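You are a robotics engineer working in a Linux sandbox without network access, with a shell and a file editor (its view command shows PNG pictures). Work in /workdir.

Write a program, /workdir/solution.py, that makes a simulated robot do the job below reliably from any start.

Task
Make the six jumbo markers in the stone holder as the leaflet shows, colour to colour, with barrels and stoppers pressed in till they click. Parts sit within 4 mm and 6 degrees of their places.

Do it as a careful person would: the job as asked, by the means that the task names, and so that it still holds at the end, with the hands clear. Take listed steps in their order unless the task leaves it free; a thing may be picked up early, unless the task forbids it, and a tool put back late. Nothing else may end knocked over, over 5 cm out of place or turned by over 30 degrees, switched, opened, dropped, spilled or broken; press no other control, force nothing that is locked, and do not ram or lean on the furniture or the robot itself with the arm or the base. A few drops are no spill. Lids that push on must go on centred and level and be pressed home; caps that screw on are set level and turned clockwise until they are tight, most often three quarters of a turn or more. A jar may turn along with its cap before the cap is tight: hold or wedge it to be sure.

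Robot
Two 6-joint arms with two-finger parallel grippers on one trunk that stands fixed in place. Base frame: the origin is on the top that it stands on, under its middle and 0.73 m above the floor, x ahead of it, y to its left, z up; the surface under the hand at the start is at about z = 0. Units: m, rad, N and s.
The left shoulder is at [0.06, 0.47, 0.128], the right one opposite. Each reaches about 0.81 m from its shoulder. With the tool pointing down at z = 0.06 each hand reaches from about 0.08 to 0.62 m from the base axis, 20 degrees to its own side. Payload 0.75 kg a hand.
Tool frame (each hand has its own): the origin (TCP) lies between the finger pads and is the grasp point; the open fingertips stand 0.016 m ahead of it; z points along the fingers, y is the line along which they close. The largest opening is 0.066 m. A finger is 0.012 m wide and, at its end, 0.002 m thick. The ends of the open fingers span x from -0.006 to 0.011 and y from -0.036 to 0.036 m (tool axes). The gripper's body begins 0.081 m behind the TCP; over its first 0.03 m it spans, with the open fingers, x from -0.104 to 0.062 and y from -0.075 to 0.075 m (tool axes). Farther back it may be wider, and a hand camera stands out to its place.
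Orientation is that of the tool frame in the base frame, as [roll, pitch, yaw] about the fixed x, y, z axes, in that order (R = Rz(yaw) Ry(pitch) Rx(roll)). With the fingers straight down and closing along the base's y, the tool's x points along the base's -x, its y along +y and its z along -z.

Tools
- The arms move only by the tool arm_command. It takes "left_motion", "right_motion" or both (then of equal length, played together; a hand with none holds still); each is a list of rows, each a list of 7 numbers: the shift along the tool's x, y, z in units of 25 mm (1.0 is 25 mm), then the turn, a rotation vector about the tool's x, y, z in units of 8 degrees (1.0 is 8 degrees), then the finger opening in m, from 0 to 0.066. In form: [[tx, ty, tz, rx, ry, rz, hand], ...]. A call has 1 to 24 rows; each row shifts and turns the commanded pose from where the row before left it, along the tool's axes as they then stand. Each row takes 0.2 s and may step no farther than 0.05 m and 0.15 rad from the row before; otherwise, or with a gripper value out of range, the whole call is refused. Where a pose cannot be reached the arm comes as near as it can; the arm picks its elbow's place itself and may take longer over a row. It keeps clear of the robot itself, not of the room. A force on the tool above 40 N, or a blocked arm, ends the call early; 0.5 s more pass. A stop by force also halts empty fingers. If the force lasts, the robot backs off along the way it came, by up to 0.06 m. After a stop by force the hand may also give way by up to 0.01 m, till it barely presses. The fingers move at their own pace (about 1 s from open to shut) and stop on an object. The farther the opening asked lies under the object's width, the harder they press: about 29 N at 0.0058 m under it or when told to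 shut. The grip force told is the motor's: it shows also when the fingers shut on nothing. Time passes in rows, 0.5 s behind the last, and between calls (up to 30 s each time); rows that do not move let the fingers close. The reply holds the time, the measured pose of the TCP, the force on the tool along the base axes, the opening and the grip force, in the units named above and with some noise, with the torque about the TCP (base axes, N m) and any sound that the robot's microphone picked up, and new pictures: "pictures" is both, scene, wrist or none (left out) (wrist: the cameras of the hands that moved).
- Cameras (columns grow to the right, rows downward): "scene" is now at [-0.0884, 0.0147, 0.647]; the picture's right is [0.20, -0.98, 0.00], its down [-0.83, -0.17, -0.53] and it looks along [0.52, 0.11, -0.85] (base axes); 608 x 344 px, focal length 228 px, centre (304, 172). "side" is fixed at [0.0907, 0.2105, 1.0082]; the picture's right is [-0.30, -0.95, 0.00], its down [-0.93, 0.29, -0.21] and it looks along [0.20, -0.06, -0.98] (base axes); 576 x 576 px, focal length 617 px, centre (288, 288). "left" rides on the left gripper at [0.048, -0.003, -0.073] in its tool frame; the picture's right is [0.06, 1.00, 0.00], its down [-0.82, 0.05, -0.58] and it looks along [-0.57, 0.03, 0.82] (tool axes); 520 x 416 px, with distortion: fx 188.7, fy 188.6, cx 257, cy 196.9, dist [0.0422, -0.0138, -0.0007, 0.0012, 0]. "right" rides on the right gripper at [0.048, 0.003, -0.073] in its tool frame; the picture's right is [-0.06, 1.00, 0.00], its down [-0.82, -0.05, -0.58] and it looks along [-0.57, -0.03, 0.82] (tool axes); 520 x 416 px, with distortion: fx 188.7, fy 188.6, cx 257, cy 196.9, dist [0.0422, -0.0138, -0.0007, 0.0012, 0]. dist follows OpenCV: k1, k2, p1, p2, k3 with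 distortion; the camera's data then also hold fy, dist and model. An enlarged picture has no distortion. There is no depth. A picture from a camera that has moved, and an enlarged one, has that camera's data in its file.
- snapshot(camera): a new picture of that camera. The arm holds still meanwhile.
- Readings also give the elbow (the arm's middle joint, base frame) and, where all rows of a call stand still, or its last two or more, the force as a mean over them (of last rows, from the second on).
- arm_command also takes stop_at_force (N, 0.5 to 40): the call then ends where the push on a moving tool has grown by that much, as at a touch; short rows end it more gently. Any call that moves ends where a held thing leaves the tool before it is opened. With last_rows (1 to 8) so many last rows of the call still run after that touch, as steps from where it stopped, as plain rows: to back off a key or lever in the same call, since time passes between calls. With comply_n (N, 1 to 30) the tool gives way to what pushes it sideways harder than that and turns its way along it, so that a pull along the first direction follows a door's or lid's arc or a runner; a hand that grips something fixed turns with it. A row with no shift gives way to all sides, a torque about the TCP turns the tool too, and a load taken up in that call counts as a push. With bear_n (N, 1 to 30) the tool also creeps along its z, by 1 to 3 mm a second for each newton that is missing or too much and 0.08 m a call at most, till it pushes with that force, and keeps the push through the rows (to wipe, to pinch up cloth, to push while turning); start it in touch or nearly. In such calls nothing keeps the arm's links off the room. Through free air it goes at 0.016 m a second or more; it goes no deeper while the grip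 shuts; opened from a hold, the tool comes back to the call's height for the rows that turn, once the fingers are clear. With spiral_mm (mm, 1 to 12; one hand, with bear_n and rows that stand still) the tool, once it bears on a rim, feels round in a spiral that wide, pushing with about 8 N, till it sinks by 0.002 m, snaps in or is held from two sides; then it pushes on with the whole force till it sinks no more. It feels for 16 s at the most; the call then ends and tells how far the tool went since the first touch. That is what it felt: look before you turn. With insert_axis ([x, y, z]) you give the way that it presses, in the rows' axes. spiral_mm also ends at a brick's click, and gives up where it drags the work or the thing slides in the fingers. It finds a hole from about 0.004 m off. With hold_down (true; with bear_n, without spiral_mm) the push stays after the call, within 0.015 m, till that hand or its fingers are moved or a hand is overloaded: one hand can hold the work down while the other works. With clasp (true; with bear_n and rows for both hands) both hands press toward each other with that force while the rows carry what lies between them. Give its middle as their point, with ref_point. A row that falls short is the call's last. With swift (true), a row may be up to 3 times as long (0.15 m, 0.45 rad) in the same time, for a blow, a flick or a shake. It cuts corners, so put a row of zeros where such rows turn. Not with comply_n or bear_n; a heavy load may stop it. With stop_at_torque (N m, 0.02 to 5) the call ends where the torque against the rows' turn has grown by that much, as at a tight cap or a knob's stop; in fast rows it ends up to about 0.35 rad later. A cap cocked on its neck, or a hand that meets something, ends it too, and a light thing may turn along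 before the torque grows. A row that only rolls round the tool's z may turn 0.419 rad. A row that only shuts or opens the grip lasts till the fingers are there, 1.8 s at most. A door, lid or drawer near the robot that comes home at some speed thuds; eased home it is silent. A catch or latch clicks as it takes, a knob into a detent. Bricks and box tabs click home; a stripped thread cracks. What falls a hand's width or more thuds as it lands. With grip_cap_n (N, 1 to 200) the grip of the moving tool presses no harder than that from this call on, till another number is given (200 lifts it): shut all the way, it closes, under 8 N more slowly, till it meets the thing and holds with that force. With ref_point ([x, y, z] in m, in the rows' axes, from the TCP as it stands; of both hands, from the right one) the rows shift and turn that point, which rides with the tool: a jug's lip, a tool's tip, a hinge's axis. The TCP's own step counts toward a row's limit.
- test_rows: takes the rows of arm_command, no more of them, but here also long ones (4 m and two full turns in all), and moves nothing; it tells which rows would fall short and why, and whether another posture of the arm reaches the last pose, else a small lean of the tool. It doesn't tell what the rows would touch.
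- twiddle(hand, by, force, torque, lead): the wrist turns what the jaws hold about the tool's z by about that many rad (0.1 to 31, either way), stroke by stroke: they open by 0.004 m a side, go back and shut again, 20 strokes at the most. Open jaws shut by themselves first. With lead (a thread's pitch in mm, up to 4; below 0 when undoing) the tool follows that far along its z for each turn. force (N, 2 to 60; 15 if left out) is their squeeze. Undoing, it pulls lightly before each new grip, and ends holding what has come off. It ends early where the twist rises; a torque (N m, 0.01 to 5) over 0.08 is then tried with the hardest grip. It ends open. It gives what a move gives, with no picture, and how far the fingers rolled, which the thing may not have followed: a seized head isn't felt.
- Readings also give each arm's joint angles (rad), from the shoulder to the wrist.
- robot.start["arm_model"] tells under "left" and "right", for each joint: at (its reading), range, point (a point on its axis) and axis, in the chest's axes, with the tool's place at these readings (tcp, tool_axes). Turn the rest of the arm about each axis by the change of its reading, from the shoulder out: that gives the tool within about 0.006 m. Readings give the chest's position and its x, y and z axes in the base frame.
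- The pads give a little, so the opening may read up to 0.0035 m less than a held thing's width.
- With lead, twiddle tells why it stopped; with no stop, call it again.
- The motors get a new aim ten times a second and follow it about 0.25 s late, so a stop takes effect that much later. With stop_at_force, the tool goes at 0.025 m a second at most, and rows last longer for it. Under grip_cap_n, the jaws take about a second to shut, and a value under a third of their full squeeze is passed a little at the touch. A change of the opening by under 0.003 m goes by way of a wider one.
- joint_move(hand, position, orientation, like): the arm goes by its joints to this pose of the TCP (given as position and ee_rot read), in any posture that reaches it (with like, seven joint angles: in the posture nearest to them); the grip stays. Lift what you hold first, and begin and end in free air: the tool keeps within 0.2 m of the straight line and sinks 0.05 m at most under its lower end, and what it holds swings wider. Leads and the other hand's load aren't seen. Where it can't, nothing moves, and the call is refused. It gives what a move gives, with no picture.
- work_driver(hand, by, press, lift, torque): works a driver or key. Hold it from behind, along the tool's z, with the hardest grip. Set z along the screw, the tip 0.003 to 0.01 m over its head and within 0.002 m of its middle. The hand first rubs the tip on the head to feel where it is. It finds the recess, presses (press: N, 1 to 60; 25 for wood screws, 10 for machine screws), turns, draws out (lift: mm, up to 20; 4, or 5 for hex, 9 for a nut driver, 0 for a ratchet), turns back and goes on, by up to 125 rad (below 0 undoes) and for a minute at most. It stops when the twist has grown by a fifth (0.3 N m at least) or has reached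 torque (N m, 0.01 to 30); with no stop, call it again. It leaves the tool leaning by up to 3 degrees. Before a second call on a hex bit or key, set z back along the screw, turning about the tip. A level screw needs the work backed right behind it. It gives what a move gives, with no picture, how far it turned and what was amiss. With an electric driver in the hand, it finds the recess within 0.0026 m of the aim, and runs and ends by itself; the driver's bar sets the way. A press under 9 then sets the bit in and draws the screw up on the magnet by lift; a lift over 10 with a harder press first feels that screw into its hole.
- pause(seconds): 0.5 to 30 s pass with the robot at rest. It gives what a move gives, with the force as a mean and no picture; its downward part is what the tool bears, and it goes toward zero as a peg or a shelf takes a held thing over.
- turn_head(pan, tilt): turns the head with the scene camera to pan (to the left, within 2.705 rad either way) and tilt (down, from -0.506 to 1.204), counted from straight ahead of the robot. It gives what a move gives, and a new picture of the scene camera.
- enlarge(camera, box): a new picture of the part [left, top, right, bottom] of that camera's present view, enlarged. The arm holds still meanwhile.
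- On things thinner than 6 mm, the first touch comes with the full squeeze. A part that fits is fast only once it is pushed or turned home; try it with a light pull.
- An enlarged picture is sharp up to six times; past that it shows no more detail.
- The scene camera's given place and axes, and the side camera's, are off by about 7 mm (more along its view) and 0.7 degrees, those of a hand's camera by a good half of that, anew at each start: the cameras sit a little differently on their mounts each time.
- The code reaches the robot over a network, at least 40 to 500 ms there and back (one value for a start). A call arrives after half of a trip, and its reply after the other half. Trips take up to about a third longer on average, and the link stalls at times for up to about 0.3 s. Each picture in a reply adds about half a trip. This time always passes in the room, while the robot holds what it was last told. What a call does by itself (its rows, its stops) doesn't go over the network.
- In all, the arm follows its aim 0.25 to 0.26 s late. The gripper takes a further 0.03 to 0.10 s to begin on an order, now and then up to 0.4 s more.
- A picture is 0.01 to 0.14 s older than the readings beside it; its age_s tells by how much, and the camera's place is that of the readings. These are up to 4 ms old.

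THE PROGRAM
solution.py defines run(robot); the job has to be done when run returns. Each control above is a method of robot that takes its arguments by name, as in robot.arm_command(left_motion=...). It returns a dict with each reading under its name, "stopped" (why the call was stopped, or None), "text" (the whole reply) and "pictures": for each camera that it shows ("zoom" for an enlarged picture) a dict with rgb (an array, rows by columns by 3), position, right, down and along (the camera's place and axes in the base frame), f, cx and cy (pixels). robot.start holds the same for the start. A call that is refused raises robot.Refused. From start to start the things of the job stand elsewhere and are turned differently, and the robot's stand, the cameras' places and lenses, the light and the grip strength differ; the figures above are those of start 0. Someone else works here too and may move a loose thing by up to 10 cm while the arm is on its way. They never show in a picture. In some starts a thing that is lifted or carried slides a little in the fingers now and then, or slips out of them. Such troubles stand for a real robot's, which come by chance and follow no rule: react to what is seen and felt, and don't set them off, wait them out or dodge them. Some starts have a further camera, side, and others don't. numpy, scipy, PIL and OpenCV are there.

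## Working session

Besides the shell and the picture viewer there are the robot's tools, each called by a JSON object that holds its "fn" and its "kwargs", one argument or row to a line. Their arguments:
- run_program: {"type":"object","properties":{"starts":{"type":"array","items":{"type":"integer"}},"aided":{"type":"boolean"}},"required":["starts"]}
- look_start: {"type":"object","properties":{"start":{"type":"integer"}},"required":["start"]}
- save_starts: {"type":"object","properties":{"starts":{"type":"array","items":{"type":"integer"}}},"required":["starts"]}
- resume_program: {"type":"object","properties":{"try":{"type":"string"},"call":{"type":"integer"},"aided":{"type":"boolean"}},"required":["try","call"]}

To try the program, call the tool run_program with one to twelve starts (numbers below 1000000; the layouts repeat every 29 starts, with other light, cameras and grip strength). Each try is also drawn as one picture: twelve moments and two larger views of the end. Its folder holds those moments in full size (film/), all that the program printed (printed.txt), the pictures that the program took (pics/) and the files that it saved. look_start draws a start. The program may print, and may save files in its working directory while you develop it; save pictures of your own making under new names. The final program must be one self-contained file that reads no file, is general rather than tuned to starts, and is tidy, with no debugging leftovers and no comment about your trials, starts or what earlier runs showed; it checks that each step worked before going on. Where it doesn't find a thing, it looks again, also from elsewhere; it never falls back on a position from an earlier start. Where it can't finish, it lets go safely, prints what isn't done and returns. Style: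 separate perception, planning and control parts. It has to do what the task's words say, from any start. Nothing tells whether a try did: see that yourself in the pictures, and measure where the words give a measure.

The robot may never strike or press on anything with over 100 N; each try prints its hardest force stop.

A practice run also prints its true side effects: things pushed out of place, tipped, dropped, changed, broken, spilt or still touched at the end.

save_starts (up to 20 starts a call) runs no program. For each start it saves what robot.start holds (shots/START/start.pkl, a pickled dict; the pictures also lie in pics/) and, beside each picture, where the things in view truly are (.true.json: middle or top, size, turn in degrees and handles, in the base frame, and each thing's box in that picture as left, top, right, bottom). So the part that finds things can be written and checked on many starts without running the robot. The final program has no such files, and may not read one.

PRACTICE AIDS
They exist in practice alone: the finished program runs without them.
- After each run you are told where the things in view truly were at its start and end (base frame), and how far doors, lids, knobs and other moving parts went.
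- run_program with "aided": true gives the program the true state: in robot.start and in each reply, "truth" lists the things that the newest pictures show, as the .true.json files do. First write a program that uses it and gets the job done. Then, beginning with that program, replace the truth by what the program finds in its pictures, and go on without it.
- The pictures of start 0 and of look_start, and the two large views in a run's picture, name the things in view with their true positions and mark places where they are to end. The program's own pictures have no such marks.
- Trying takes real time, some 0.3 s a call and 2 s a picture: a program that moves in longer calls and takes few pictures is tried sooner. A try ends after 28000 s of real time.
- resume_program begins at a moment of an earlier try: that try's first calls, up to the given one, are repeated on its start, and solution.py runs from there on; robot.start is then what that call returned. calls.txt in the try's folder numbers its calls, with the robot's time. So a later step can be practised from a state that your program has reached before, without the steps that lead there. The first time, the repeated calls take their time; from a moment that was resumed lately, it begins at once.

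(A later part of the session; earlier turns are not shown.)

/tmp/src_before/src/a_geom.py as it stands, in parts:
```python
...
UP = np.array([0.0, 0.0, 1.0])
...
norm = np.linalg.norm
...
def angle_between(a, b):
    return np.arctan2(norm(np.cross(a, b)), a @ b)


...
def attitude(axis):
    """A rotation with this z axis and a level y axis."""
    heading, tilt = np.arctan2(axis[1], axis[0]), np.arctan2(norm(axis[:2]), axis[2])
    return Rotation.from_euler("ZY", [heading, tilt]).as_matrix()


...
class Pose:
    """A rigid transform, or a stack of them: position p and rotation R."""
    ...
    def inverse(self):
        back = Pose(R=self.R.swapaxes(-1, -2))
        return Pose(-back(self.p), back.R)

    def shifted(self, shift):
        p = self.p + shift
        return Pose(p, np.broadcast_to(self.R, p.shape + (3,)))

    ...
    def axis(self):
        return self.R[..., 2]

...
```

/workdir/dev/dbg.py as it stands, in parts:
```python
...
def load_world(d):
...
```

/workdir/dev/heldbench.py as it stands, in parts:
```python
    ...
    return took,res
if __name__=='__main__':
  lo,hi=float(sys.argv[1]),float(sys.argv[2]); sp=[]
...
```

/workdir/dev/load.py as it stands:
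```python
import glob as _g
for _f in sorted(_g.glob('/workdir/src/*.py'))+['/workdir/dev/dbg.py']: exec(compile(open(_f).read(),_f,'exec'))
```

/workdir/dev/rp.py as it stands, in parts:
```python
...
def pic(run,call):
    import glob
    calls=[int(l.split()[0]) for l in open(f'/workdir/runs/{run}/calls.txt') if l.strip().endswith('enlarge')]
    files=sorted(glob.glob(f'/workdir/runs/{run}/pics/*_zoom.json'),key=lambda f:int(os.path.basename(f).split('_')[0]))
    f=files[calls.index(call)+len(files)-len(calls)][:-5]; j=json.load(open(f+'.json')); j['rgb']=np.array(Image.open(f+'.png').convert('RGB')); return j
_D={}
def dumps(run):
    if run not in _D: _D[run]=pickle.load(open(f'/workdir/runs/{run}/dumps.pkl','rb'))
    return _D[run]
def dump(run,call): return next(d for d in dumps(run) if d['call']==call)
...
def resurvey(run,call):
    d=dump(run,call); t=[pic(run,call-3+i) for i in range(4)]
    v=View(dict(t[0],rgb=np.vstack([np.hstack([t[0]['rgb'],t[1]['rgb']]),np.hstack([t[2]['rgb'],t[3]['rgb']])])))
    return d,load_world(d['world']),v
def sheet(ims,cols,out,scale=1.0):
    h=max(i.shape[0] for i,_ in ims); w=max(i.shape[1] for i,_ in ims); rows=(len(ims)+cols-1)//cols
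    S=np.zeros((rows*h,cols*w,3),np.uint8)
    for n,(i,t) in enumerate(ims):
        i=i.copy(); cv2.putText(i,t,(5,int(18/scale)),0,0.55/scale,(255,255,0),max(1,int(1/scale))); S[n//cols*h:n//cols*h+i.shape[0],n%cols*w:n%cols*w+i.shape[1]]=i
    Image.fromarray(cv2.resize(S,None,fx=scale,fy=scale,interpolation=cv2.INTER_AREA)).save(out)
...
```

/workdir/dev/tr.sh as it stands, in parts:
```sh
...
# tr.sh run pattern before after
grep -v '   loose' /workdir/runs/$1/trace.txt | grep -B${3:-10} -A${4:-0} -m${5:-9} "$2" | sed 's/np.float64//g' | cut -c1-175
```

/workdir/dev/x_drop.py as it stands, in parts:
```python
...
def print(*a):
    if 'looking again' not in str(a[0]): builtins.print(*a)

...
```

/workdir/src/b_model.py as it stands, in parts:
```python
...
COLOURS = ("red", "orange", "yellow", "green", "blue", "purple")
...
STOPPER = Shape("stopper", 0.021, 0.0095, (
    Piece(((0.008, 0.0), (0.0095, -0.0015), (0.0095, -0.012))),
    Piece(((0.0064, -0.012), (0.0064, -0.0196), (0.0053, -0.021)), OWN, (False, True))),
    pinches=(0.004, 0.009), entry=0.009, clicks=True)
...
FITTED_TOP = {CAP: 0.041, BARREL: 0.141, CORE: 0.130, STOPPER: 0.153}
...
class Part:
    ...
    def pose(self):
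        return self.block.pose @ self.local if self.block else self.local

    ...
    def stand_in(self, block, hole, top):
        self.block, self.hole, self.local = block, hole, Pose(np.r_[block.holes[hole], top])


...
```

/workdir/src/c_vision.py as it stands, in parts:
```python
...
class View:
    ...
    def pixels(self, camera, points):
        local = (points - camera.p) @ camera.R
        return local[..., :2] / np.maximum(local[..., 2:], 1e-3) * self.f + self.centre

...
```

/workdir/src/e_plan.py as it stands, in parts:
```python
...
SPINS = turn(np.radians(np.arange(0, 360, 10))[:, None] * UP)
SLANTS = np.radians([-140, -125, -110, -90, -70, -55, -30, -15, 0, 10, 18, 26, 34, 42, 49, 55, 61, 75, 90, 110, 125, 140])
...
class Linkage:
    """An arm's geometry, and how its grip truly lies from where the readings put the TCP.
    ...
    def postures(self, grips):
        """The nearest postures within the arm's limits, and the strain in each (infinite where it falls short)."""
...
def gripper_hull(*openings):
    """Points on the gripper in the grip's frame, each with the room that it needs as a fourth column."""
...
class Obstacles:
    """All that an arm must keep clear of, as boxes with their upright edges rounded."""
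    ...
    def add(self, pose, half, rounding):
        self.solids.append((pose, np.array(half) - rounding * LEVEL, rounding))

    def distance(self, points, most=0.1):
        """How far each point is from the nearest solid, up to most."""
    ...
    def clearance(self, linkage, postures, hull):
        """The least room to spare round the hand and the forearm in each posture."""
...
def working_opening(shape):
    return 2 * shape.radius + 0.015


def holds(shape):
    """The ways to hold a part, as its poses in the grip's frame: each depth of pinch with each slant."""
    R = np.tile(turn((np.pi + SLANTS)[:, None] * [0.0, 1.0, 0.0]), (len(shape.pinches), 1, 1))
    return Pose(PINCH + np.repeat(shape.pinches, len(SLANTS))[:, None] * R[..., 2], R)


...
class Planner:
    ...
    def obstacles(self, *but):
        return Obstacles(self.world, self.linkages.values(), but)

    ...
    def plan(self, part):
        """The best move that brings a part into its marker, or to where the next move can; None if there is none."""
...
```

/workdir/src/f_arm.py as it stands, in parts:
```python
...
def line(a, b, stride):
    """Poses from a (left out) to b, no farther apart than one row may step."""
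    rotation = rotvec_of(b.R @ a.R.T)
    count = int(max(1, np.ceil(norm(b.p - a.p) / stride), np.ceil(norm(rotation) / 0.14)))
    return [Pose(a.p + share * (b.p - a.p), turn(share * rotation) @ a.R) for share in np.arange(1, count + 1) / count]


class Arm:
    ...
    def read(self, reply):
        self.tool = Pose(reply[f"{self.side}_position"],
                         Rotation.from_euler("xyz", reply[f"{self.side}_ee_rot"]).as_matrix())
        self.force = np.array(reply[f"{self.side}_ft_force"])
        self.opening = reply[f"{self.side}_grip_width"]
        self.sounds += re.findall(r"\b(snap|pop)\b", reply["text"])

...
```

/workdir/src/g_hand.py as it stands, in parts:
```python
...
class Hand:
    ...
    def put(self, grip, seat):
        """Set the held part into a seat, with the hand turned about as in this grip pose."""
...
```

View /workdir/runs/030_start3001/film.png

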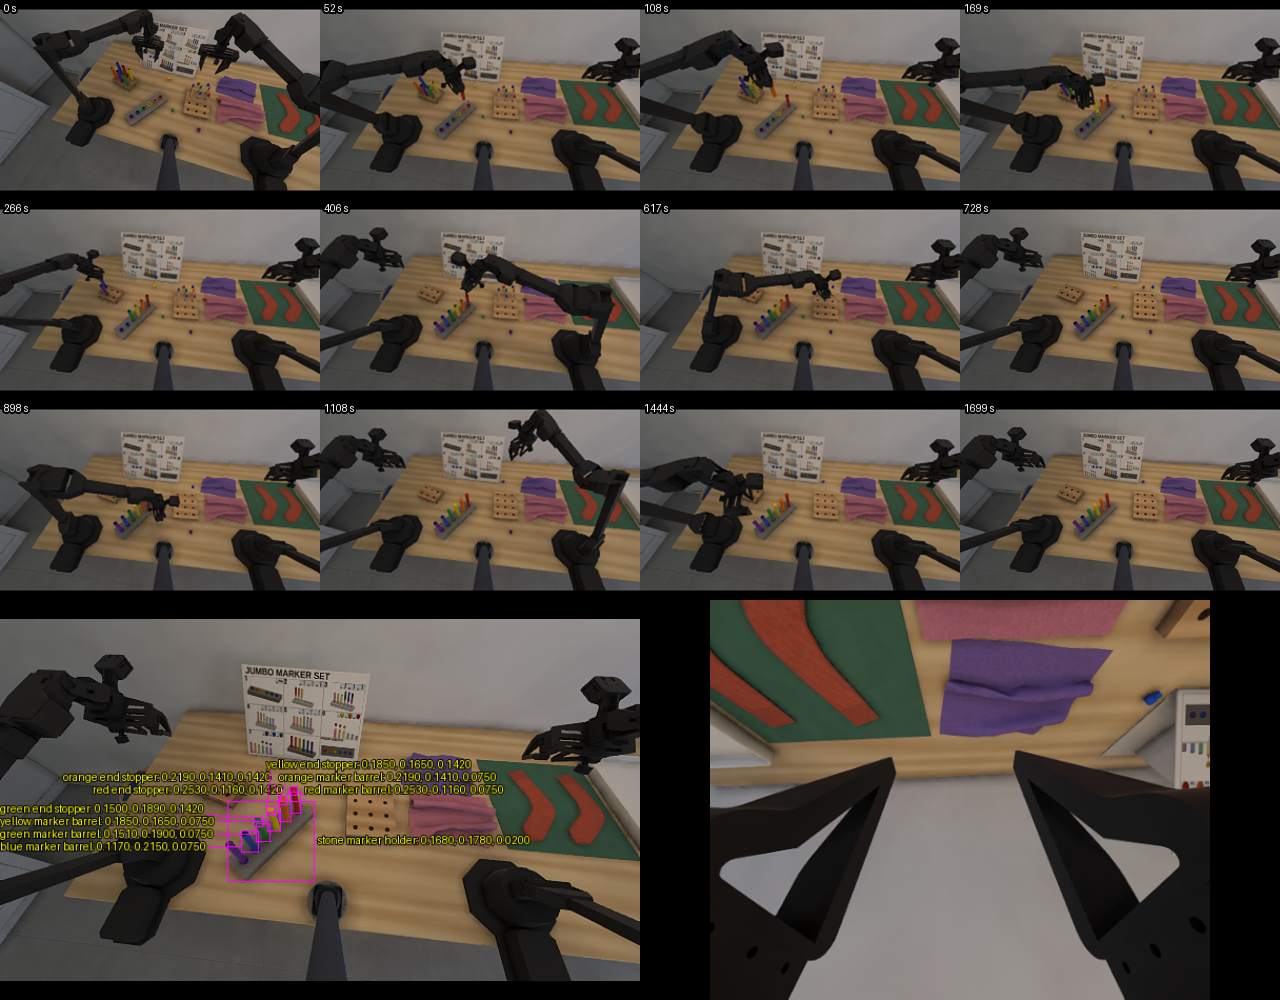

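```bash
cd /workdir; sed -n '1245,1262p;1606,1680p' runs/030_start3001/trace.txt | sed 's/np.float64//g; s/  */ /g' | cut -c1-160; cat dev/rp.py
```

```text
 loose green stopper [201.67 18.33 0.28] [-0. -0. -1.] 28 0.61 1.0 -0.2938802397467848
 loose green stopper [208.3 16.23 9.79] [ 0.97 -0.26 0. ] 27 0.75 1.0 0.06553870249214125
 loose green stopper [207.75 20.44 9.79] [0.97 0.26 0. ] 28 0.78 1.0 2.2121465952117303
 loose green stopper [208.8 18.35 10.09] [1. 0. 0.] 25 0.69 1.0 2.2008742311055065
 loose green stopper [204.02 24.39 9.5 ] [0.5 0.87 0. ] 19 0.56 1.0 2.7567869434263064
 found green stopper 1.1 [1.1, 0.77, 0.75, 0.69, 0.55, 0.41]
 loose blue stopper [ 456.5 -181. 21. ] [0. 0. 1.] 16 0.5 1.0 -0.10498388812928659
 loose blue stopper [ 460.24 -182.17 -0.47] [-0. -0. -1.] 26 0.57 1.0 -0.7910258265111606
 loose blue stopper [ 468.27 -187.42 9.03] [ 0.87 -0.5 0. ] 18 0.6 1.0 -0.47843632581540985
 loose blue stopper [ 451.74 -182.17 9.03] [-1. 0. 0.] 28 0.88 1.0 -0.7087031476969204
 loose blue stopper [ 451.73 -180.14 9.5 ] [-0.97 0.26 0. ] 28 0.88 1.0 -0.401655135214677
 loose blue stopper [ 467.69 -185.86 9.5 ] [ 0.97 -0.26 0. ] 18 0.6 1.07 -0.2372312155852468
 found blue stopper 0.87 [0.87, 0.87, 0.6, 0.6, 0.6, 0.36]
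 loose purple stopper [ 124.4 -150.05 -0.26] [-0. -0. -1.] 27 0.56 1.0 0.5982676239943835
 loose purple stopper [ 120.92 -148.44 21. ] [0. 0. 1.] 17 0.53 1.0 0.013757516546678353
 loose purple stopper [ 130.89 -150.05 9.23] [1. 0. 0.] 36 1.0 1.0 -1.374431287471568
 loose purple stopper [ 130.63 -148.19 9.77] [0.97 0.26 0. ] 36 1.0 1.0 -1.1869484908886978
 loose purple stopper [ 130.92 -151.88 9.23] [ 0.97 -0.26 0. ] 36 1.0 1.0 -1.5726998883868002
 [l #748 t=941.1 n=20 p=[323.5 473.5 260.6] e=[-0.72 -1.41 -3.15] a=0.9 f=[2.6 0.3 3.2] w=33.5] 
 [r #749 t=946.7 n=36 p=[ 443.8 -295.6 295.4] e=[ -4.66 -113.23 36.72] a=59.7 f=[-7. -2.6 -5.4] w=33.6] 
 [r #750 t=950.0 n=36 p=[ 447.6 -185.1 258.7] e=[-0.86 -2.73 0.02] a=0.6 f=[-9. -6.9 -7.6] w=33.6] 
 [r #751 t=952.0 n=6 p=[ 450.3 -181.6 88.5] e=[-0.71 -1.16 4.99] a=0.8 f=[0.8 0.4 2.7] w=33.6] 
 LOOK #752 right span 0.016
 locate core rack 15 0.88 [-3.94 -1.88 -1.94] [ 0.36 -0.69 0.65] 1
 loose blue stopper [ 458.94 -179.86 20.79] [0. 0. 1.] 20 0.43 1.05 -0.8337712859789302
 loose blue stopper [ 455.85 -178.81 0.2 ] [-0. -0. -1.] 30 0.41 1.0 9.926952342351825
 loose blue stopper [ 449.28 -179.31 9.03] [-1. 0. 0.] 60 0.97 1.0 0.7718260915427557
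 loose blue stopper [ 449.6 -175.02 9.5 ] [-0.87 0.5 0. ] 27 0.45 1.0 -7.329993805742728
 loose blue stopper [ 449.3 -176.09 9.26] [-0.97 0.26 0. ] 60 0.97 1.0 0.776751630096684
 loose blue stopper [ 448.8 -180.31 9.26] [-0.97 -0.26 0. ] 28 0.47 1.0 -9.574982626357157
 found blue stopper 0.97 [0.97, 0.97, 0.53, 0.45, 0.44, 0.19]
 [r #753 t=953.8 n=1 p=[ 447.8 -180.2 87.7] e=[-1.81 -2.55 -0.8 ] a=0.6 f=[-5.1 -3.5 -1.3] w=33.6] 
 [r #754 t=954.9 n=1 p=[ 449.2 -178.5 67.4] e=[-0.41 -0.85 4.53] a=0.8 f=[1.1 1.3 2.5] w=33.6] 
 LOOK #755 right span 0.006
 locate core rack 9 1.0 [-0.4 -0.01 0.36] [0.3 0.02 0.33] 1
 measure blue stopper 0 0.0 [0. 0. 0.] [-1. 0.08 -0. ]
 loose blue stopper [ 493.16 -128.04 19.67] [0. 0. 1.] 18 0.36 1.0 2.8472691997532116
 loose blue stopper [ 491.39 -122.88 0.3 ] [-0. -0. -1.] 16 0.24 1.0 -8.2432778822453
 loose blue stopper [ 501.81 -129.85 9.79] [ 0.87 -0.5 0. ] 68 0.89 1.0 2.3857243536187287
 loose blue stopper [ 488.67 -116.2 9.5 ] [-0.5 0.87 0. ] 32 0.47 1.0 2.3924442357375533
 loose blue stopper [ 503.11 -128.26 9.2 ] [ 0.97 -0.26 0. ] 68 0.89 1.0 2.393067509139592
 loose blue stopper [ 490.03 -116.16 9.5 ] [-0.26 0.97 0. ] 38 0.59 1.0 -0.6766751481312172
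 found blue stopper 0.89 [0.89, 0.89, 0.59, 0.47, 0.45, 0.02]
TAKE blue stopper right 7.3 [ 0.5 -0.13 0.01] [ 0.85 -0.52 -0. ]
 [r #756 t=959.3 n=2 p=[ 446.5 -180.5 83.9] e=[ -2.7 -2. -15.55] a=1.2 f=[ 0.2 0.5 -4.2] w=33.6] 
 [r #757 t=965.0 n=58 p=[ 458.2 -160. 90.8] e=[-12.97 -48.4 -10.19] a=123.4 f=[-5.7 -4.9 -1.1] w=33.6] 
 [r #758 t=970.6 n=58 p=[ 468.2 -130. 94.9] e=[ -2.97 -18.4 -6.09] a=36.9 f=[-5.3 -6.9 -0.2] w=33.6] 
 [r #759 t=973.5 n=58 p=[ 469.7 -113.3 101. ] e=[-1.47 -1.7 0.01] a=0.4 f=[-2.6 -3.3 0.5] w=33.6] 
 LOOK #760 right span 0.016
 loose blue stopper [ 505.77 -107.85 0. ] [-0. -0. -1.] 28 0.4 1.0 6.723693443603386
 loose blue stopper [ 504.09 -107.92 19.56] [0. 0. 1.] 35 0.65 1.0 -0.8290888185302613
 loose blue stopper [ 500.98 -105.54 9.94] [-0.87 0.5 0. ] 43 0.67 1.0 3.372317729666712
 loose blue stopper [ 498.69 -101.02 9.93] [-0.71 0.71 0. ] 26 0.36 1.0 4.16989431262104
 loose blue stopper [ 496.22 -105.26 9.5 ] [-0.97 0.26 0. ] 27 0.36 1.0 5.828785664577408
 loose blue stopper [ 510.09 -115.72 9.03] [ 0.5 -0.87 0. ] 57 0.98 1.0 3.991336886021787
 loose blue stopper [ 502.98 -106.69 21.47] [0. 0. 1.] 35 0.65 1.0 -0.6127484981728049
 loose blue stopper [ 505.78 -108.28 0.87] [-0. -0. -1.] 18 0.26 0.97 5.269430238115723
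 loose blue stopper [ 513.45 -110.63 10.45] [ 0.97 -0.26 0. ] 57 0.98 1.0 3.9995728006789015
 loose blue stopper [ 511.95 -111.52 10.44] [ 0.87 -0.5 0. ] 57 0.98 1.0 4.002625098516852
 loose blue stopper [ 514.52 -108.32 9.02] [1. 0. 0.] 54 0.9 1.0 3.332820606516816
 loose blue stopper [ 510.82 -113.28 10.44] [ 0.71 -0.71 0. ] 57 0.98 1.0 3.9995940359132085
 found blue stopper 0.97 [0.97, 0.97, 0.97, 0.97, 0.89, 0.75, 0.75, 0.67]
 [r #761 t=975.8 n=2 p=[ 495.1 -105. 100.1] e=[-2.51 -1.35 -0.92] a=0.4 f=[-6.9 -8.7 -1.1] w=33.6] 
 [r #762 t=977.0 n=2 p=[ 496.5 -102.7 70.1] e=[-1.11 0.95 3.12] a=0.9 f=[0.9 1.7 1.6] w=33.6] 
 LOOK #763 right span 0.016
 measure blue stopper 69 0.91 [-3.39 0.47 1.88] [ 0.84 -0.54 0.01]
 eased [1. 0.] -7.7936713298971325 -10.387239330932767
NOWAY blue stopper [ 0.51 -0.11 0.01] [ 0.84 -0.54 0.01]
SEEK blue stopper [ 0.5 -0.11 0.01]
 [r #764 t=980.1 n=7 p=[ 474.9 -127.8 246.4] e=[ 0.66 3.24 -14.72] a=1.0 f=[ 3.3 4.2 -1. ] w=33.6] 
 [r #765 t=984.6 n=18 p=[ 329.4 -467.9 257.4] e=[ 0.89 -0.31 -3.42] a=1.0 f=[3. 0.5 3.9] w=33.6] 
 [l #766 t=989.7 n=21 p=[108.8 218.2 257. ] e=[ 0. 2.11 -2.93] a=0.6 f=[ 0.4 2.1 -4.1] w=65.6] 
 [l #767 t=991.1 n=3 p=[108.9 215. 198.1] e=[ 0.1 -1.09 1.66] a=0.7 f=[-0.4 -0.1 2.4] w=65.6] 
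 LOOK #768 left span 0.016
 locate holder 456 0.85 [ 0.62 0.19 -1.22] [ 0.15 -0.04 -0.33] 1
 offset left [10.59 5.41 -1.67] [-1.13 2.07 -0.55]
 bore blue barrel 34 34
 [l #769 t=993.4 n=3 p=[108.8 215. 258.4] e=[-0.1 0. -4.58] a=0.4 f=[ 0.2 2.9 -3.4] w=65.6] 
 [l #770 t=998.4 n=21 p=[322.9 473.4 261.2] e=[-0.94 -1.41 -2.44] a=0.8 f=[2.7 0.3 3.2] w=65.6] 
 [r #771 t=1002.7 n=17 p=[ 463.6 -135.2 255.7] e=[-1.5 -1.71 -0.97] a=0.5 f=[-9.1 -6.6 -6.6] w=65.7] 
 [r #772 t=1004.1 n=3 p=[ 473.6 -126.5 176.1] e=[ 1.41 0.99 -11.48] a=1.3 f=[10. 7.8 2.2] w=65.7] 
 LOOK #773 right span 0.016
 loose blue stopper [ 499.6 -110.93 21. ] [0. 0. 1.] 13 0.46 1.0 2.0191361807541246
 loose blue stopper [ 503.34 -108.83 -0.51] [-0. -0. -1.] 24 0.48 1.0 -1.2525860655788184
 loose blue stopper [ 509.64 -112.48 9.23] [ 0.87 -0.5 0. ] 42 0.91 1.0 -2.992974662693218
 loose blue stopper [ 509.37 -110.02 8.96] [ 0.97 -0.26 0. ] 42 0.91 1.0 -3.0135767427777753
 loose blue stopper [ 491.26 -112.11 9.5 ] [-0.97 -0.26 0. ] 26 0.52 1.0 -2.4961444623493563
 loose blue stopper [ 498.56 -104.14 9.24] [-0.71 0.71 0. ] 26 0.58 1.0 -2.8134768020855314
 found blue stopper 0.91 [0.91, 0.91, 0.57, 0.56, 0.52, 0.28]
NOWAY blue stopper [ 0.51 -0.11 0.01] [ 0.85 -0.53 0.01]
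SEEK blue stopper [ 0.5 -0.11 0.01]
 [r #774 t=1006.6 n=3 p=[ 462.1 -137.2 245.1] e=[ 2.44 1.03 -15.28] a=1.5 f=[ 2.6 1.8 -2.2] w=65.7] 
 [r #775 t=1010.9 n=17 p=[ 328.2 -470.5 258.1] e=[-0.4 -2.56 -3.09] a=1.1 f=[ 2.9 -0.2 2.2] w=65.7] 
exec(open('/workdir/dev/load.py').read())
import json,sys,os
def pic(run,call):
    import glob
    calls=[int(l.split()[0]) for l in open(f'/workdir/runs/{run}/calls.txt') if l.strip().endswith('enlarge')]
    files=sorted(glob.glob(f'/workdir/runs/{run}/pics/*_zoom.json'),key=lambda f:int(os.path.basename(f).split('_')[0]))
    f=files[calls.index(call)+len(files)-len(calls)][:-5]; j=json.load(open(f+'.json')); j['rgb']=np.array(Image.open(f+'.png').convert('RGB')); return j
_D={}
def dumps(run):
    if run not in _D: _D[run]=pickle.load(open(f'/workdir/runs/{run}/dumps.pkl','rb'))
    return _D[run]
def dump(run,call): return next(d for d in dumps(run) if d['call']==call)
def overlay(rgb,fits,k=2):
    im=cv2.resize(rgb,None,fx=k,fy=k,interpolation=cv2.INTER_CUBIC)
    for _,name,px,m in fits:
        if name.startswith('held moved') and not os.environ.get('MOVED'): continue
        for u,ok in zip(px,m):
            if np.abs(u).max()<1e4: cv2.circle(im,tuple(((u+0.5)*k).astype(int)),1,(255,255,255) if ok else (255,0,255),-1)
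    return im
def relook(run,call):
    d=dump(run,call); w=load_world(d['world']); v=View(pic(run,call)); m=Pose(*d['mount']); mask_fingers(v,m,d['opening'])
    DUMPS.append(dict(fits=[])); return d,w,CloseLook(w,v,m,Pose(*d['grip']))
def resurvey(run,call):
    d=dump(run,call); t=[pic(run,call-3+i) for i in range(4)]
    v=View(dict(t[0],rgb=np.vstack([np.hstack([t[0]['rgb'],t[1]['rgb']]),np.hstack([t[2]['rgb'],t[3]['rgb']])])))
    return d,load_world(d['world']),v
def sheet(ims,cols,out,scale=1.0):
    h=max(i.shape[0] for i,_ in ims); w=max(i.shape[1] for i,_ in ims); rows=(len(ims)+cols-1)//cols
    S=np.zeros((rows*h,cols*w,3),np.uint8)
    for n,(i,t) in enumerate(ims):
        i=i.copy(); cv2.putText(i,t,(5,int(18/scale)),0,0.55/scale,(255,255,0),max(1,int(1/scale))); S[n//cols*h:n//cols*h+i.shape[0],n%cols*w:n%cols*w+i.shape[1]]=i
    Image.fromarray(cv2.resize(S,None,fx=scale,fy=scale,interpolation=cv2.INTER_AREA)).save(out)
def world_overlay(v,w,k=1.0):
    cam=v.stated; o=world_outline(v,cam,w,w.blocks()+w.located()); return draw(v,[Fit(cam,o,np.ones(len(o),bool))],k)
```

```bash
cd /workdir; export OMP_NUM_THREADS=1 OPENBLAS_NUM_THREADS=1; cat > /tmp/a.py <<'EOF'
exec(open('/workdir/dev/rp.py').read())
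run='030_start3001'
d=dump(run,773); w=load_world(d['world']); print('leaflet',w.leaflet)
print([ (x['call'],x.get('kind')) for x in dumps(run) if 'mount' not in x][:10])
sv=[x['call'] for x in dumps(run) if 'mount' not in x][-1]
d,w2,v=resurvey(run,sv)
ims=[(pic(run,c)['rgb'],str(c)) for c in (755,763,773)]
rgb=np.vstack([np.hstack([pic(run,sv-3)['rgb'],pic(run,sv-2)['rgb']]),np.hstack([pic(run,sv-1)['rgb'],pic(run,sv)['rgb']])]).copy()
ob=Obstacles(w,[]); pose,half,r=ob.solids[-1]
import itertools
C=np.array(list(itertools.product([-1,1],repeat=3)))
px=v.pixels(v.stated,pose(C*half))
for i in range(8):
    for j in range(i):
        if abs(C[i]-C[j]).sum()==2: cv2.line(rgb,tuple(px[i].astype(int)),tuple(px[j].astype(int)),(255,0,255),1)
print(rgb.shape,ims[0][0].shape)
ims.append((rgb[:832,700:1740],'sv'))
sheet(ims,2,'/tmp/see.png',0.85)
EOF
python3 /tmp/a.py
```

```text
leaflet [[ 0.52  0.36  0.  ]
 [ 0.5  -0.08  0.  ]]
[(11, 'survey'), (298, 'survey'), (589, 'survey')]
(688, 1216, 3) (417, 520, 3)
```

View /tmp/see.png

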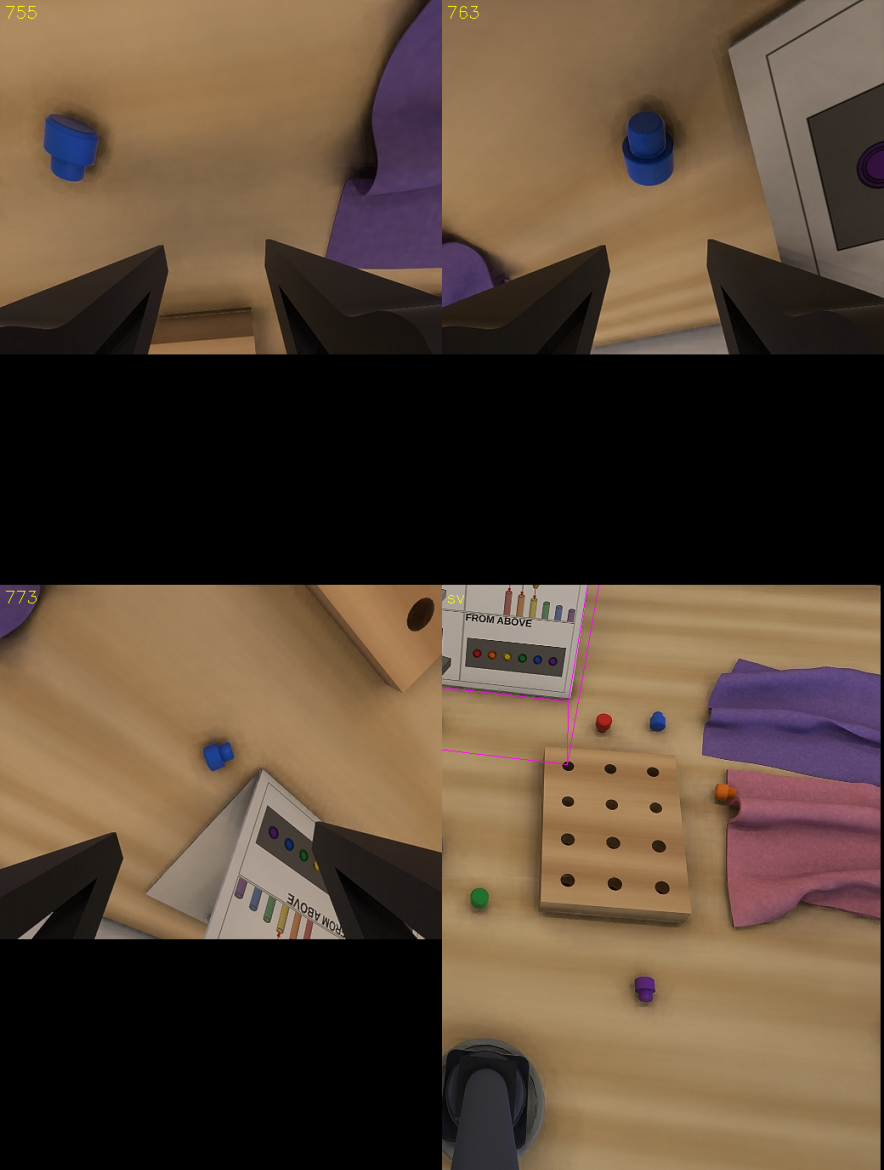

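```bash
cd /workdir; export OMP_NUM_THREADS=1 OPENBLAS_NUM_THREADS=1; cat dev/dbg.py | head -90; cat dev/load.py; ls dev
```

```text
import pickle, traceback
from PIL import Image
np.set_printoptions(precision=2, suppress=True, linewidth=200)
LOG=[]; PICS={}; VERB=[1]
TRUTH=[None]; LINES=[]; DUMPS=[]; CALLS=[0]
class watched:
    def __init__(s,robot): s._r=robot
    def __getattr__(s,n):
        a=getattr(s._r,n)
        if n in('start','Refused') or not callable(a): return a
        def f(**kw):
            CALLS[0]+=1; r=a(**kw); TRUTH[0]=r.get('truth'); return r
        return f
def trace(arm,rows,r):
    extra=[l for l in r['text'].split('\n') if not l.startswith(('time','left_','right_','chest','head','left joints','right joints'))]
    LINES.append(f"      [{arm.side[0]} #{CALLS[0]} t={r['time']:.1f} n={len(rows)} p={arm.tool.p*1000} e={(arm.tool.p-arm.aim.p)*1000} a={np.degrees(norm(rotvec_of(arm.tool.R@arm.aim.R.T))):.1f} f={arm.force} w={arm.opening*1000:.1f}] {r['stopped'] or ''} {' '.join(extra)}")
def note(*a): LINES.append(' '.join(str(x) for x in a))
def P_(p): return None if p is None else (p.p,p.R)
def dump_world(w):
    return dict(blocks={b.name:P_(b.pose) for b in (w.holder,*w.racks.values())},leaflet=w.leaflet,bare=w.bare_spots,
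      parts={p.name:(p.block.name if p.block else None,p.hole,P_(p.local),p.fitted,p.not_at) for p in w.parts.values()})
def load_world(d):
    w=World(); B={b.name:b for b in (w.holder,*w.racks.values())}; Q=lambda x:None if x is None else Pose(*x)
    for n,b in B.items(): b.pose=Q(d['blocks'][n])
    w.leaflet,w.bare_spots=d['leaflet'],d['bare']; w.named=dict(B)
    for p in w.parts.values():
        w.named[p.name]=p
        if p.shape is CAP: continue
        b,p.hole,l,p.fitted,p.not_at=d['parts'][p.name]; p.block=B.get(b); p.local=Q(l)
    return w
def dump_look(h,look,block,span,settled):
    LINES.append(f'  LOOK #{CALLS[0]} {h.side} span {span}')
    DUMPS.append(dict(kind='look',truth=TRUTH[0],call=CALLS[0],world=dump_world(h.world),grip=P_(look.grip),mount=P_(look.mount),opening=h.arm.opening,held=h.held.name if h.held else None,in_hand=P_(h.in_hand),block=block.name if block else None,span=span,settled=settled,fits=[],side=h.side,offset=h.arm.linkage.offset,git=P_(h.arm.linkage.grip_in_tool),shoulder=h.arm.linkage.shoulder))
def dump_survey(job,view):
    LINES.append(f'SURVEY #{CALLS[0]}')
    DUMPS.append(dict(kind='survey',call=CALLS[0],world=dump_world(job.world),held=[h.held.name for h in job.hands.values() if h.held],fits=[]))
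def shown_fit(name,view,fit,*a):
    note('   ',name,fit.count(),round(fit.share(),2),*[np.round(x,2) for x in a])
    if DUMPS: DUMPS[-1]['fits'].append((CALLS[0],name,view.pixels(fit.camera,fit.outline.points).astype(np.float32),fit.matched))
def keep(name,pic,**kw):
    PICS[name]=dict(pic,**kw); Image.fromarray(pic['rgb']).save(name+'.png')
def saveall(): open('trace.txt','w').write('\n'.join(LINES)+'\n'); pickle.dump(DUMPS,open('dumps.pkl','wb'))
def draw(view,fits,k=2):
    im=cv2.resize(np.clip(view.rgb*255,0,255).astype(np.uint8),None,fx=k,fy=k,interpolation=cv2.INTER_CUBIC)
    for f in fits:
        for u,m in zip(view.pixels(f.camera,f.outline.points),f.matched):
            if np.abs(u).max()<1e4: cv2.circle(im,tuple(((u+0.5)*k).astype(int)),1,(255,255,255) if m else (255,0,255),-1)
    return im
def toolR(head,tilt):
    c,s=np.cos(head),np.sin(head); z=np.array([c*np.sin(tilt),s*np.sin(tilt),-np.cos(tilt)]); y=np.array([-s,c,0]); return np.column_stack([np.cross(y,z),y,z])
def truth_world(truth):
    w=World(); T={t['name']:t for t in truth}; h=T['stone marker holder']
    w.holder.pose=on_table(*h['centre'][:2],np.radians(h['yaw']))
    for c in range(6): w.parts[CAP,c].stand_in(w.holder,c,FITTED_TOP[CAP])
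    for shape,nm,slots in ((BARREL,'marker barrel',{4:3,0:4,2:5,1:0,5:1,3:2}),(CORE,'ink core',{2:6,4:7,0:8,5:9,3:10,1:11})):
        rack=w.racks[shape]; est=[]
        for c,i in slots.items():
            t=T.get(f'{COLOURS[c]} {nm}')
            if t: yaw=np.radians(t['yaw']); est.append(np.array(t['centre'][:2])-turn(UP*yaw)[:2,:2]@rack.holes[i])
            w.parts[shape,c].stand_in(rack,i,RACKED_TOP[shape])
        rack.pose=on_table(*np.mean(est,0),yaw)
    for c in range(6):
        t=T.get(f'{COLOURS[c]} end stopper')
        if t: w.parts[STOPPER,c].local=Pose([*t['centre'][:2],0.021])
    return w
def saved_truth(s):
    import json,glob; T={}
    for f in glob.glob(f'/workdir/shots/{s}/pics/*.true.json'):
        j=json.load(open(f)); j=j['things'] if isinstance(j,dict) else j
        for t in j: T[t['name']]=t
    return list(T.values())
TROUBLES=[0]; MAXT=[16]
class DevLimit(BaseException): pass
def dev_limit():
    TROUBLES[0]+=1
    if TROUBLES[0]>=MAXT[0]: raise DevLimit
_run=run
def run(robot):
    TROUBLES[0]=0; CALLS[0]=0; LINES.clear(); DUMPS.clear()
    try: _run(robot)
    except DevLimit: print('dev limit')
import glob as _g
for _f in sorted(_g.glob('/workdir/src/*.py'))+['/workdir/dev/dbg.py']: exec(compile(open(_f).read(),_f,'exec'))
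an1.py
an2.py
an3.py
an4.py
an5.py
an6.py
an7.py
an8.py
an9.py
base.py
bench.py
build.sh
cal_c.png
cal_s.png
calib_data.py
col.py
col2.py
corebias.py
corner.py
crops.py
dbg.py
drags.py
ev.sh
feas.py
g1.png
g2.png
g3.png
g4.png
hand0.py
heights.py
heldbench.py
heldsheet.py
heldstats.py
holds.py
holds028.pkl
kin.py
load.py
lyingbench.py
m1.png
m2.png
mont.py
regress.py
replay.py
rims.py
ring.py
rp.py
see.py
see2.py
seesearch.py
slides.py
sub.py
summ.py
sv.py
tips.py
tr.sh
truetip.py
tsurvey.py
vis0.py
x1.py
x2.py
x3.py
x_blind.py
x_drop.py
zh2.py
zoomheld.py
```

```bash
cd /workdir; export OMP_NUM_THREADS=1 OPENBLAS_NUM_THREADS=1; cat > dev/moved.py <<'EOF'
# where did "someone" move stoppers to?
exec(open('/workdir/dev/rp.py').read())
import glob
for dd in sorted(glob.glob('/workdir/runs/0*')):
    run=os.path.basename(dd)
    if run[:3] not in sys.argv[1:] or not os.path.exists(dd+'/dumps.pkl'): continue
    D=pickle.load(open(dd+'/dumps.pkl','rb')); last={}; touched=set()
    for d in D:
        if d['kind']=='look' and d['held']: touched.add(d['held'])
        for name,(b,hole,l,fit,na) in d['world']['parts'].items():
            if 'stopper' in name and l is not None and not b and name not in touched:
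                P=Pose(*l); m=P(STOPPER.tip/2)
                if name in last and norm(m-last[name][0])>0.028:
                    w=load_world(d['world']); ob=Obstacles(w,[],[w.named[name]])
                    print(run,d['call'],name,last[name][0][:2],'->',m[:2],'d',round(norm(m-last[name][0])*1000),'room',round(ob.distance(m[None])[0]*1000),'turn',round(np.degrees(angle_between(P.axis,last[name][1]))),'lying' if abs(P.axis[2])<.5 else '')
                last[name]=(m,P.axis)
EOF
python3 dev/moved.py 019 022 025 027 028 029 030
```

```text
019_start1036 710 green stopper [ 0.3  -0.12] -> [ 0.35 -0.1 ] d 54 room 28 turn 0 
019_start1037 305 purple stopper [0.26 0.34] -> [ 0.16 -0.2 ] d 552 room 78 turn 0 
019_start1038 751 green stopper [ 0.15 -0.22] -> [ 0.15 -0.14] d 76 room 73 turn 1 
019_start1048 613 red stopper [ 0.46 -0.3 ] -> [ 0.51 -0.3 ] d 57 room 61 turn 0 
019_start1048 616 red stopper [ 0.51 -0.3 ] -> [ 0.55 -0.31] d 39 room 91 turn 0 
019_start1051 850 blue stopper [0.37 0.09] -> [0.34 0.14] d 65 room 80 turn 0 
022_start1059 789 yellow stopper [ 0.15 -0.16] -> [ 0.15 -0.09] d 70 room 23 turn 0 
022_start1073 870 green stopper [0.37 0.08] -> [0.42 0.08] d 56 room 70 turn 0 
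022_start1076 613 red stopper [ 0.33 -0.07] -> [ 0.36 -0.03] d 50 room 39 turn 1 
025_start2005 753 green stopper [ 0.39 -0.05] -> [ 0.38 -0.13] d 81 room 63 turn 0 
025_start2010 751 green stopper [0.41 0.04] -> [ 0.38 -0.01] d 55 room 52 turn 0 
025_start2010 754 green stopper [ 0.38 -0.01] -> [ 0.36 -0.04] d 33 room 37 turn 1 
025_start2013 711 yellow stopper [ 0.16 -0.14] -> [ 0.12 -0.08] d 72 room 58 turn 0 
025_start2020 647 orange stopper [0.17 0.11] -> [0.16 0.16] d 55 room 100 turn 0 
025_start2023 1014 yellow stopper [ 0.2  -0.14] -> [ 0.18 -0.2 ] d 67 room 18 turn 1 
027_start2029 654 orange stopper [0.44 0.08] -> [0.45 0.16] d 86 room 32 turn 0 
027_start2031 838 purple stopper [0.43 0.11] -> [0.41 0.08] d 32 room 55 turn 0 
027_start2031 841 purple stopper [0.41 0.08] -> [0.4  0.06] d 29 room 36 turn 0 
028_start2054 606 red stopper [ 0.47 -0.18] -> [ 0.55 -0.19] d 86 room 100 turn 1 
029_start2044 594 red stopper [ 0.44 -0.1 ] -> [ 0.42 -0.16] d 56 room 21 turn 0 
029_start2044 597 red stopper [ 0.42 -0.16] -> [ 0.41 -0.19] d 34 room 27 turn 0 
029_start2046 607 red stopper [ 0.46 -0.12] -> [ 0.44 -0.15] d 41 room 28 turn 0 
029_start3008 771 blue stopper [ 0.35 -0.29] -> [ 0.32 -0.3 ] d 30 room 24 turn 0 
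029_start3011 903 purple stopper [ 0.4  -0.01] -> [0.42 0.04] d 55 room 68 turn 1 
030_start3001 760 blue stopper [ 0.46 -0.18] -> [ 0.49 -0.12] d 65 room 39 turn 153 lying
030_start3019 738 yellow stopper [0.38 0.01] -> [0.43 0.05] d 67 room 37 turn 0 
```

```bash
cd /workdir; export OMP_NUM_THREADS=1 OPENBLAS_NUM_THREADS=1; cat > /tmp/a.py <<'EOF'
exec(open('/workdir/dev/rp.py').read())
run='030_start3001'
d=dump(run,773); w=load_world(d['world'])
L={s:Linkage(next(x['shoulder'] for x in dumps(run) if x.get('side')==s)) for s in('left','right')}
pl=Planner(w,L); part=w.named['blue stopper']; part.put(Pose((.5096,-.1125,.0093),attitude(np.array([.85,-.53,0]))))
ways=holds(STOPPER); ob=pl.obstacles(part); hull=gripper_hull(.019,working_opening(STOPPER))
for side in L:
  for i in range(len(SLANTS)):
    spun=Pose(np.tile(part.pose.p,(len(SPINS),1)),attitude(part.pose.axis)@SPINS)
    g=spun@ways[i].inverse(); ok=(g.axis[:,2]<-.42)&(abs(g.R[:,2,1])<.15)
    if not ok.any(): continue
    g=g[ok]; out=[]
    for rise in (0,.025,.05):
        po,st=L[side].postures(g.shifted(rise*UP)); out.append((st.round(1),(ob.clearance(L[side],po,hull)*1000).round(0)))
    print(side,round(np.degrees(SLANTS[i])),po[0].round(2),*[f'{a}{b}' for a,b in out])
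EOF
python3 /tmp/a.py
```

```text
left -140 [-1.02  0.38 -0.16  0.57  0.68  2.37] [1.9][-21.] [1.9][-16.] [2.][4.]
left -125 [-0.99  0.4  -0.06  0.29  0.97  2.61] [inf][-7.] [inf][4.] [inf][16.]
left -110 [-0.96  0.45 -0.01  0.14  1.24  2.72] [inf][6.] [inf][31.] [inf][37.]
left -90 [-0.92  0.47  0.01 -0.    1.58  2.78] [inf][8.] [inf][33.] [inf][37.]
left -70 [-0.88  0.45 -0.01 -0.12  1.89  2.8 ] [inf][6.] [inf][31.] [inf][37.]
left -55 [-0.87  0.41 -0.05 -0.2   2.08  2.78] [inf][5.] [inf][30.] [inf][37.]
left -30 [-0.84  0.3  -0.16 -0.37  2.08  2.72] [inf][-34.] [inf][-14.] [inf][6.]
left 26 [-0.84  0.27 -0.2  -0.4   2.08 -0.44] [inf][-56.] [inf][-32.] [inf][-7.]
left 34 [-0.85  0.31 -0.15 -0.34  2.08 -0.41] [inf][-30.] [inf][-6.] [inf][8.]
left 42 [-0.85  0.35 -0.11 -0.28  2.08 -0.38] [inf][-9.] [inf][7.] [inf][16.]
left 49 [-0.86  0.38 -0.08 -0.24  2.08 -0.37] [inf][4.] [inf][13.] [inf][22.]
left 55 [-0.86  0.4  -0.06 -0.2   2.08 -0.36] [inf][5.] [inf][17.] [inf][29.]
left 61 [-0.87  0.43 -0.03 -0.17  2.02 -0.35] [inf][5.] [inf][19.] [inf][31.]
left 75 [-0.89  0.46 -0.   -0.09  1.82 -0.34] [inf][6.] [inf][21.] [inf][34.]
left 90 [-0.91  0.47  0.01 -0.    1.58 -0.36] [inf][8.] [inf][26.] [inf][37.]
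left 110 [-0.95  0.45 -0.01  0.14  1.24 -0.42] [inf][6.] [inf][31.] [inf][37.]
left 125 [-0.98  0.41 -0.05  0.29  0.97 -0.52] [inf][-5.] [inf][7.] [inf][19.]
left 140 [-1.01  0.36 -0.13  0.55  0.7  -0.74] [1.5][-16.] [1.5][-3.] [1.6][4.]
right -140 [ 0.97  0.57 -0.33 -0.91  1.33 -1.34] [0.7][-21.] [0.8][-16.] [0.8][4.]
right -125 [ 0.9   0.6  -0.23 -0.63  1.32 -1.53] [0.8][-10.] [0.9][-4.] [0.9][3.]
right -110 [ 0.81  0.58 -0.13 -0.35  1.38 -1.72] [1.][-15.] [1.1][-9.] [1.2][-0.]
right -90 [ 0.68  0.48  0.01 -0.    1.58 -1.9 ] [1.6][-34.] [1.7][-24.] [1.9][-15.]
right -70 [ 0.57  0.45 -0.01  0.32  1.71 -1.99] [inf][-28.] [inf][-18.] [inf][-13.]
right -55 [ 0.5   0.41 -0.05  0.54  1.82 -2.03] [inf][-16.] [inf][-8.] [inf][-5.]
right -30 [ 0.41  0.3  -0.16  0.89  1.98 -2.05] [inf][-7.] [inf][9.] [inf][11.]
right 26 [ 0.4   0.27 -0.2   0.95  2.01  1.09] [inf][-50.] [inf][-25.] [inf][-0.]
right 34 [ 0.42  0.31 -0.15  0.83  1.96  1.08] [inf][-26.] [inf][-1.] [inf][10.]
right 42 [ 0.44  0.35 -0.11  0.72  1.9   1.08] [inf][-6.] [inf][-1.] [inf][7.]
right 49 [ 0.47  0.38 -0.08  0.62  1.85  1.09] [inf][-9.] [inf][-4.] [inf][1.]
right 55 [ 0.49  0.4  -0.06  0.54  1.81  1.1 ] [inf][-14.] [inf][-7.] [inf][-4.]
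right 61 [ 0.52  0.43 -0.03  0.45  1.77  1.11] [inf][-15.] [inf][-13.] [inf][-7.]
right 75 [ 0.59  0.46 -0.    0.24  1.68  1.16] [inf][-28.] [inf][-21.] [inf][-18.]
right 90 [0.67 0.47 0.01 0.   1.58 1.23] [1.4][-34.] [1.5][-24.] [inf][-14.]
right 110 [ 0.8   0.58 -0.12 -0.35  1.39  1.41] [1.][-15.] [1.1][-9.] [1.2][-0.]
right 125 [ 0.89  0.6  -0.22 -0.63  1.32  1.6 ] [0.9][-10.] [0.9][-4.] [1.][3.]
right 140 [ 0.96  0.57 -0.32 -0.91  1.33  1.79] [0.9][-9.] [0.9][-3.] [1.][4.]
```

```bash
cd /workdir; export OMP_NUM_THREADS=1 OPENBLAS_NUM_THREADS=1; cat > dev/mc.py <<'EOF'
# Monte Carlo: can a displaced stopper be taken?  mc.py half nsamples
exec(open('/workdir/dev/rp.py').read())
import glob,time
def layouts():
    out={}
    if os.path.exists('/workdir/dev/layouts.pkl'): return pickle.load(open('/workdir/dev/layouts.pkl','rb'))
    for dd in sorted(glob.glob('/workdir/runs/0*'))[::-1]:
        run=os.path.basename(dd); n=int(run.split('start')[1])%29
        if run[:3] not in ('030','029','028','027','025','022') or n in out: continue
        D=dumps(run)
        for d in D:
            P=d['world']['parts']
            if d['kind']=='look' and all(P[c+' ink core'][3] for c in COLOURS) and all(P[c+' stopper'][2] is not None and not P[c+' stopper'][0] for c in COLOURS):
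                out[n]=(run,d['world'],{s:next(x['shoulder'] for x in D if x.get('side')==s) if any(x.get('side')==s for x in D) else np.array([.06,.47*(1 if s=='left' else -1),.128]) for s in('left','right')}); break
        _D.clear()
    pickle.dump(out,open('/workdir/dev/layouts.pkl','wb')); return out
def scene(n,c):
    run,wd,sh=LAY[n]; w=load_world(wd)
    for k in range(c):
        p=w.parts[STOPPER,k]; p.stand_in(w.holder,k,FITTED_TOP[STOPPER]); p.fitted=True
    return w,Planner(w,{s:Linkage(sh[s]) for s in sh}),w.parts[STOPPER,c]
LAY=layouts()
if __name__=='__main__' and len(sys.argv)>2:
    rng=np.random.default_rng(int(sys.argv[1])); res=[]
    for n in sorted(LAY)[int(sys.argv[1])::2]:
        for c in range(6):
            w,pl,part=scene(n,c); home=part.pose; ob=pl.obstacles(part); lying=not part.upright
            for k in range(int(sys.argv[2])*(3 if lying else 1)):
                for _ in range(50):
                    a=rng.uniform(0,6.28); pose=home.shifted(rng.uniform(.05,.1)*np.array([np.cos(a),np.sin(a),0]))
                    if ob.distance(pose(STOPPER.tip/2)[None])[0]>.016: break
                part.put(pose); part.not_at=(0,0,0)
                m=pl.plan(part); res.append((n,c,lying,pose.p,pose.R,m.cost if m else np.inf))
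    pickle.dump(res,open(f'/tmp/mc{sys.argv[1]}.pkl','wb'))
EOF
python3 -c "
exec(open('dev/mc.py').read())
print(len(LAY),[n for n in range(29) if n not in LAY]); print({n:[c for c in range(6) if not scene(n,c)[2].upright] for n in sorted(LAY)})"
time (python3 dev/mc.py 0 3 & python3 dev/mc.py 1 3; wait)
python3 -c "
import pickle,numpy as np
np.set_printoptions(precision=2,suppress=True)
r=pickle.load(open('/tmp/mc0.pkl','rb'))+pickle.load(open('/tmp/mc1.pkl','rb'))
for ly in (False,True):
    x=[e for e in r if e[2]==ly]; print(ly,len(x),sum(np.isinf(e[5]) for e in x))
    for e in x:
        if np.isinf(e[5]): print(e[0],e[1],e[3],e[4][:,2])"
```

```text
29 []
{0: [], 1: [], 2: [5], 3: [], 4: [0], 5: [], 6: [4], 7: [], 8: [], 9: [5], 10: [0], 11: [], 12: [], 13: [], 14: [1, 4, 5], 15: [], 16: [], 17: [], 18: [], 19: [0], 20: [], 21: [], 22: [], 23: [], 24: [1, 4], 25: [3], 26: [4], 27: [], 28: []}
False 483 0
True 117 3
24 1 [0.36 0.02 0.01] [0.11 0.99 0.01]
26 4 [ 0.37 -0.21  0.01] [ 0.06 -1.    0.  ]
9 5 [ 0.22 -0.05  0.01] [-0.02  1.   -0.  ]
real	5m23.785s
user	8m5.643s
sys	0m51.651s
```

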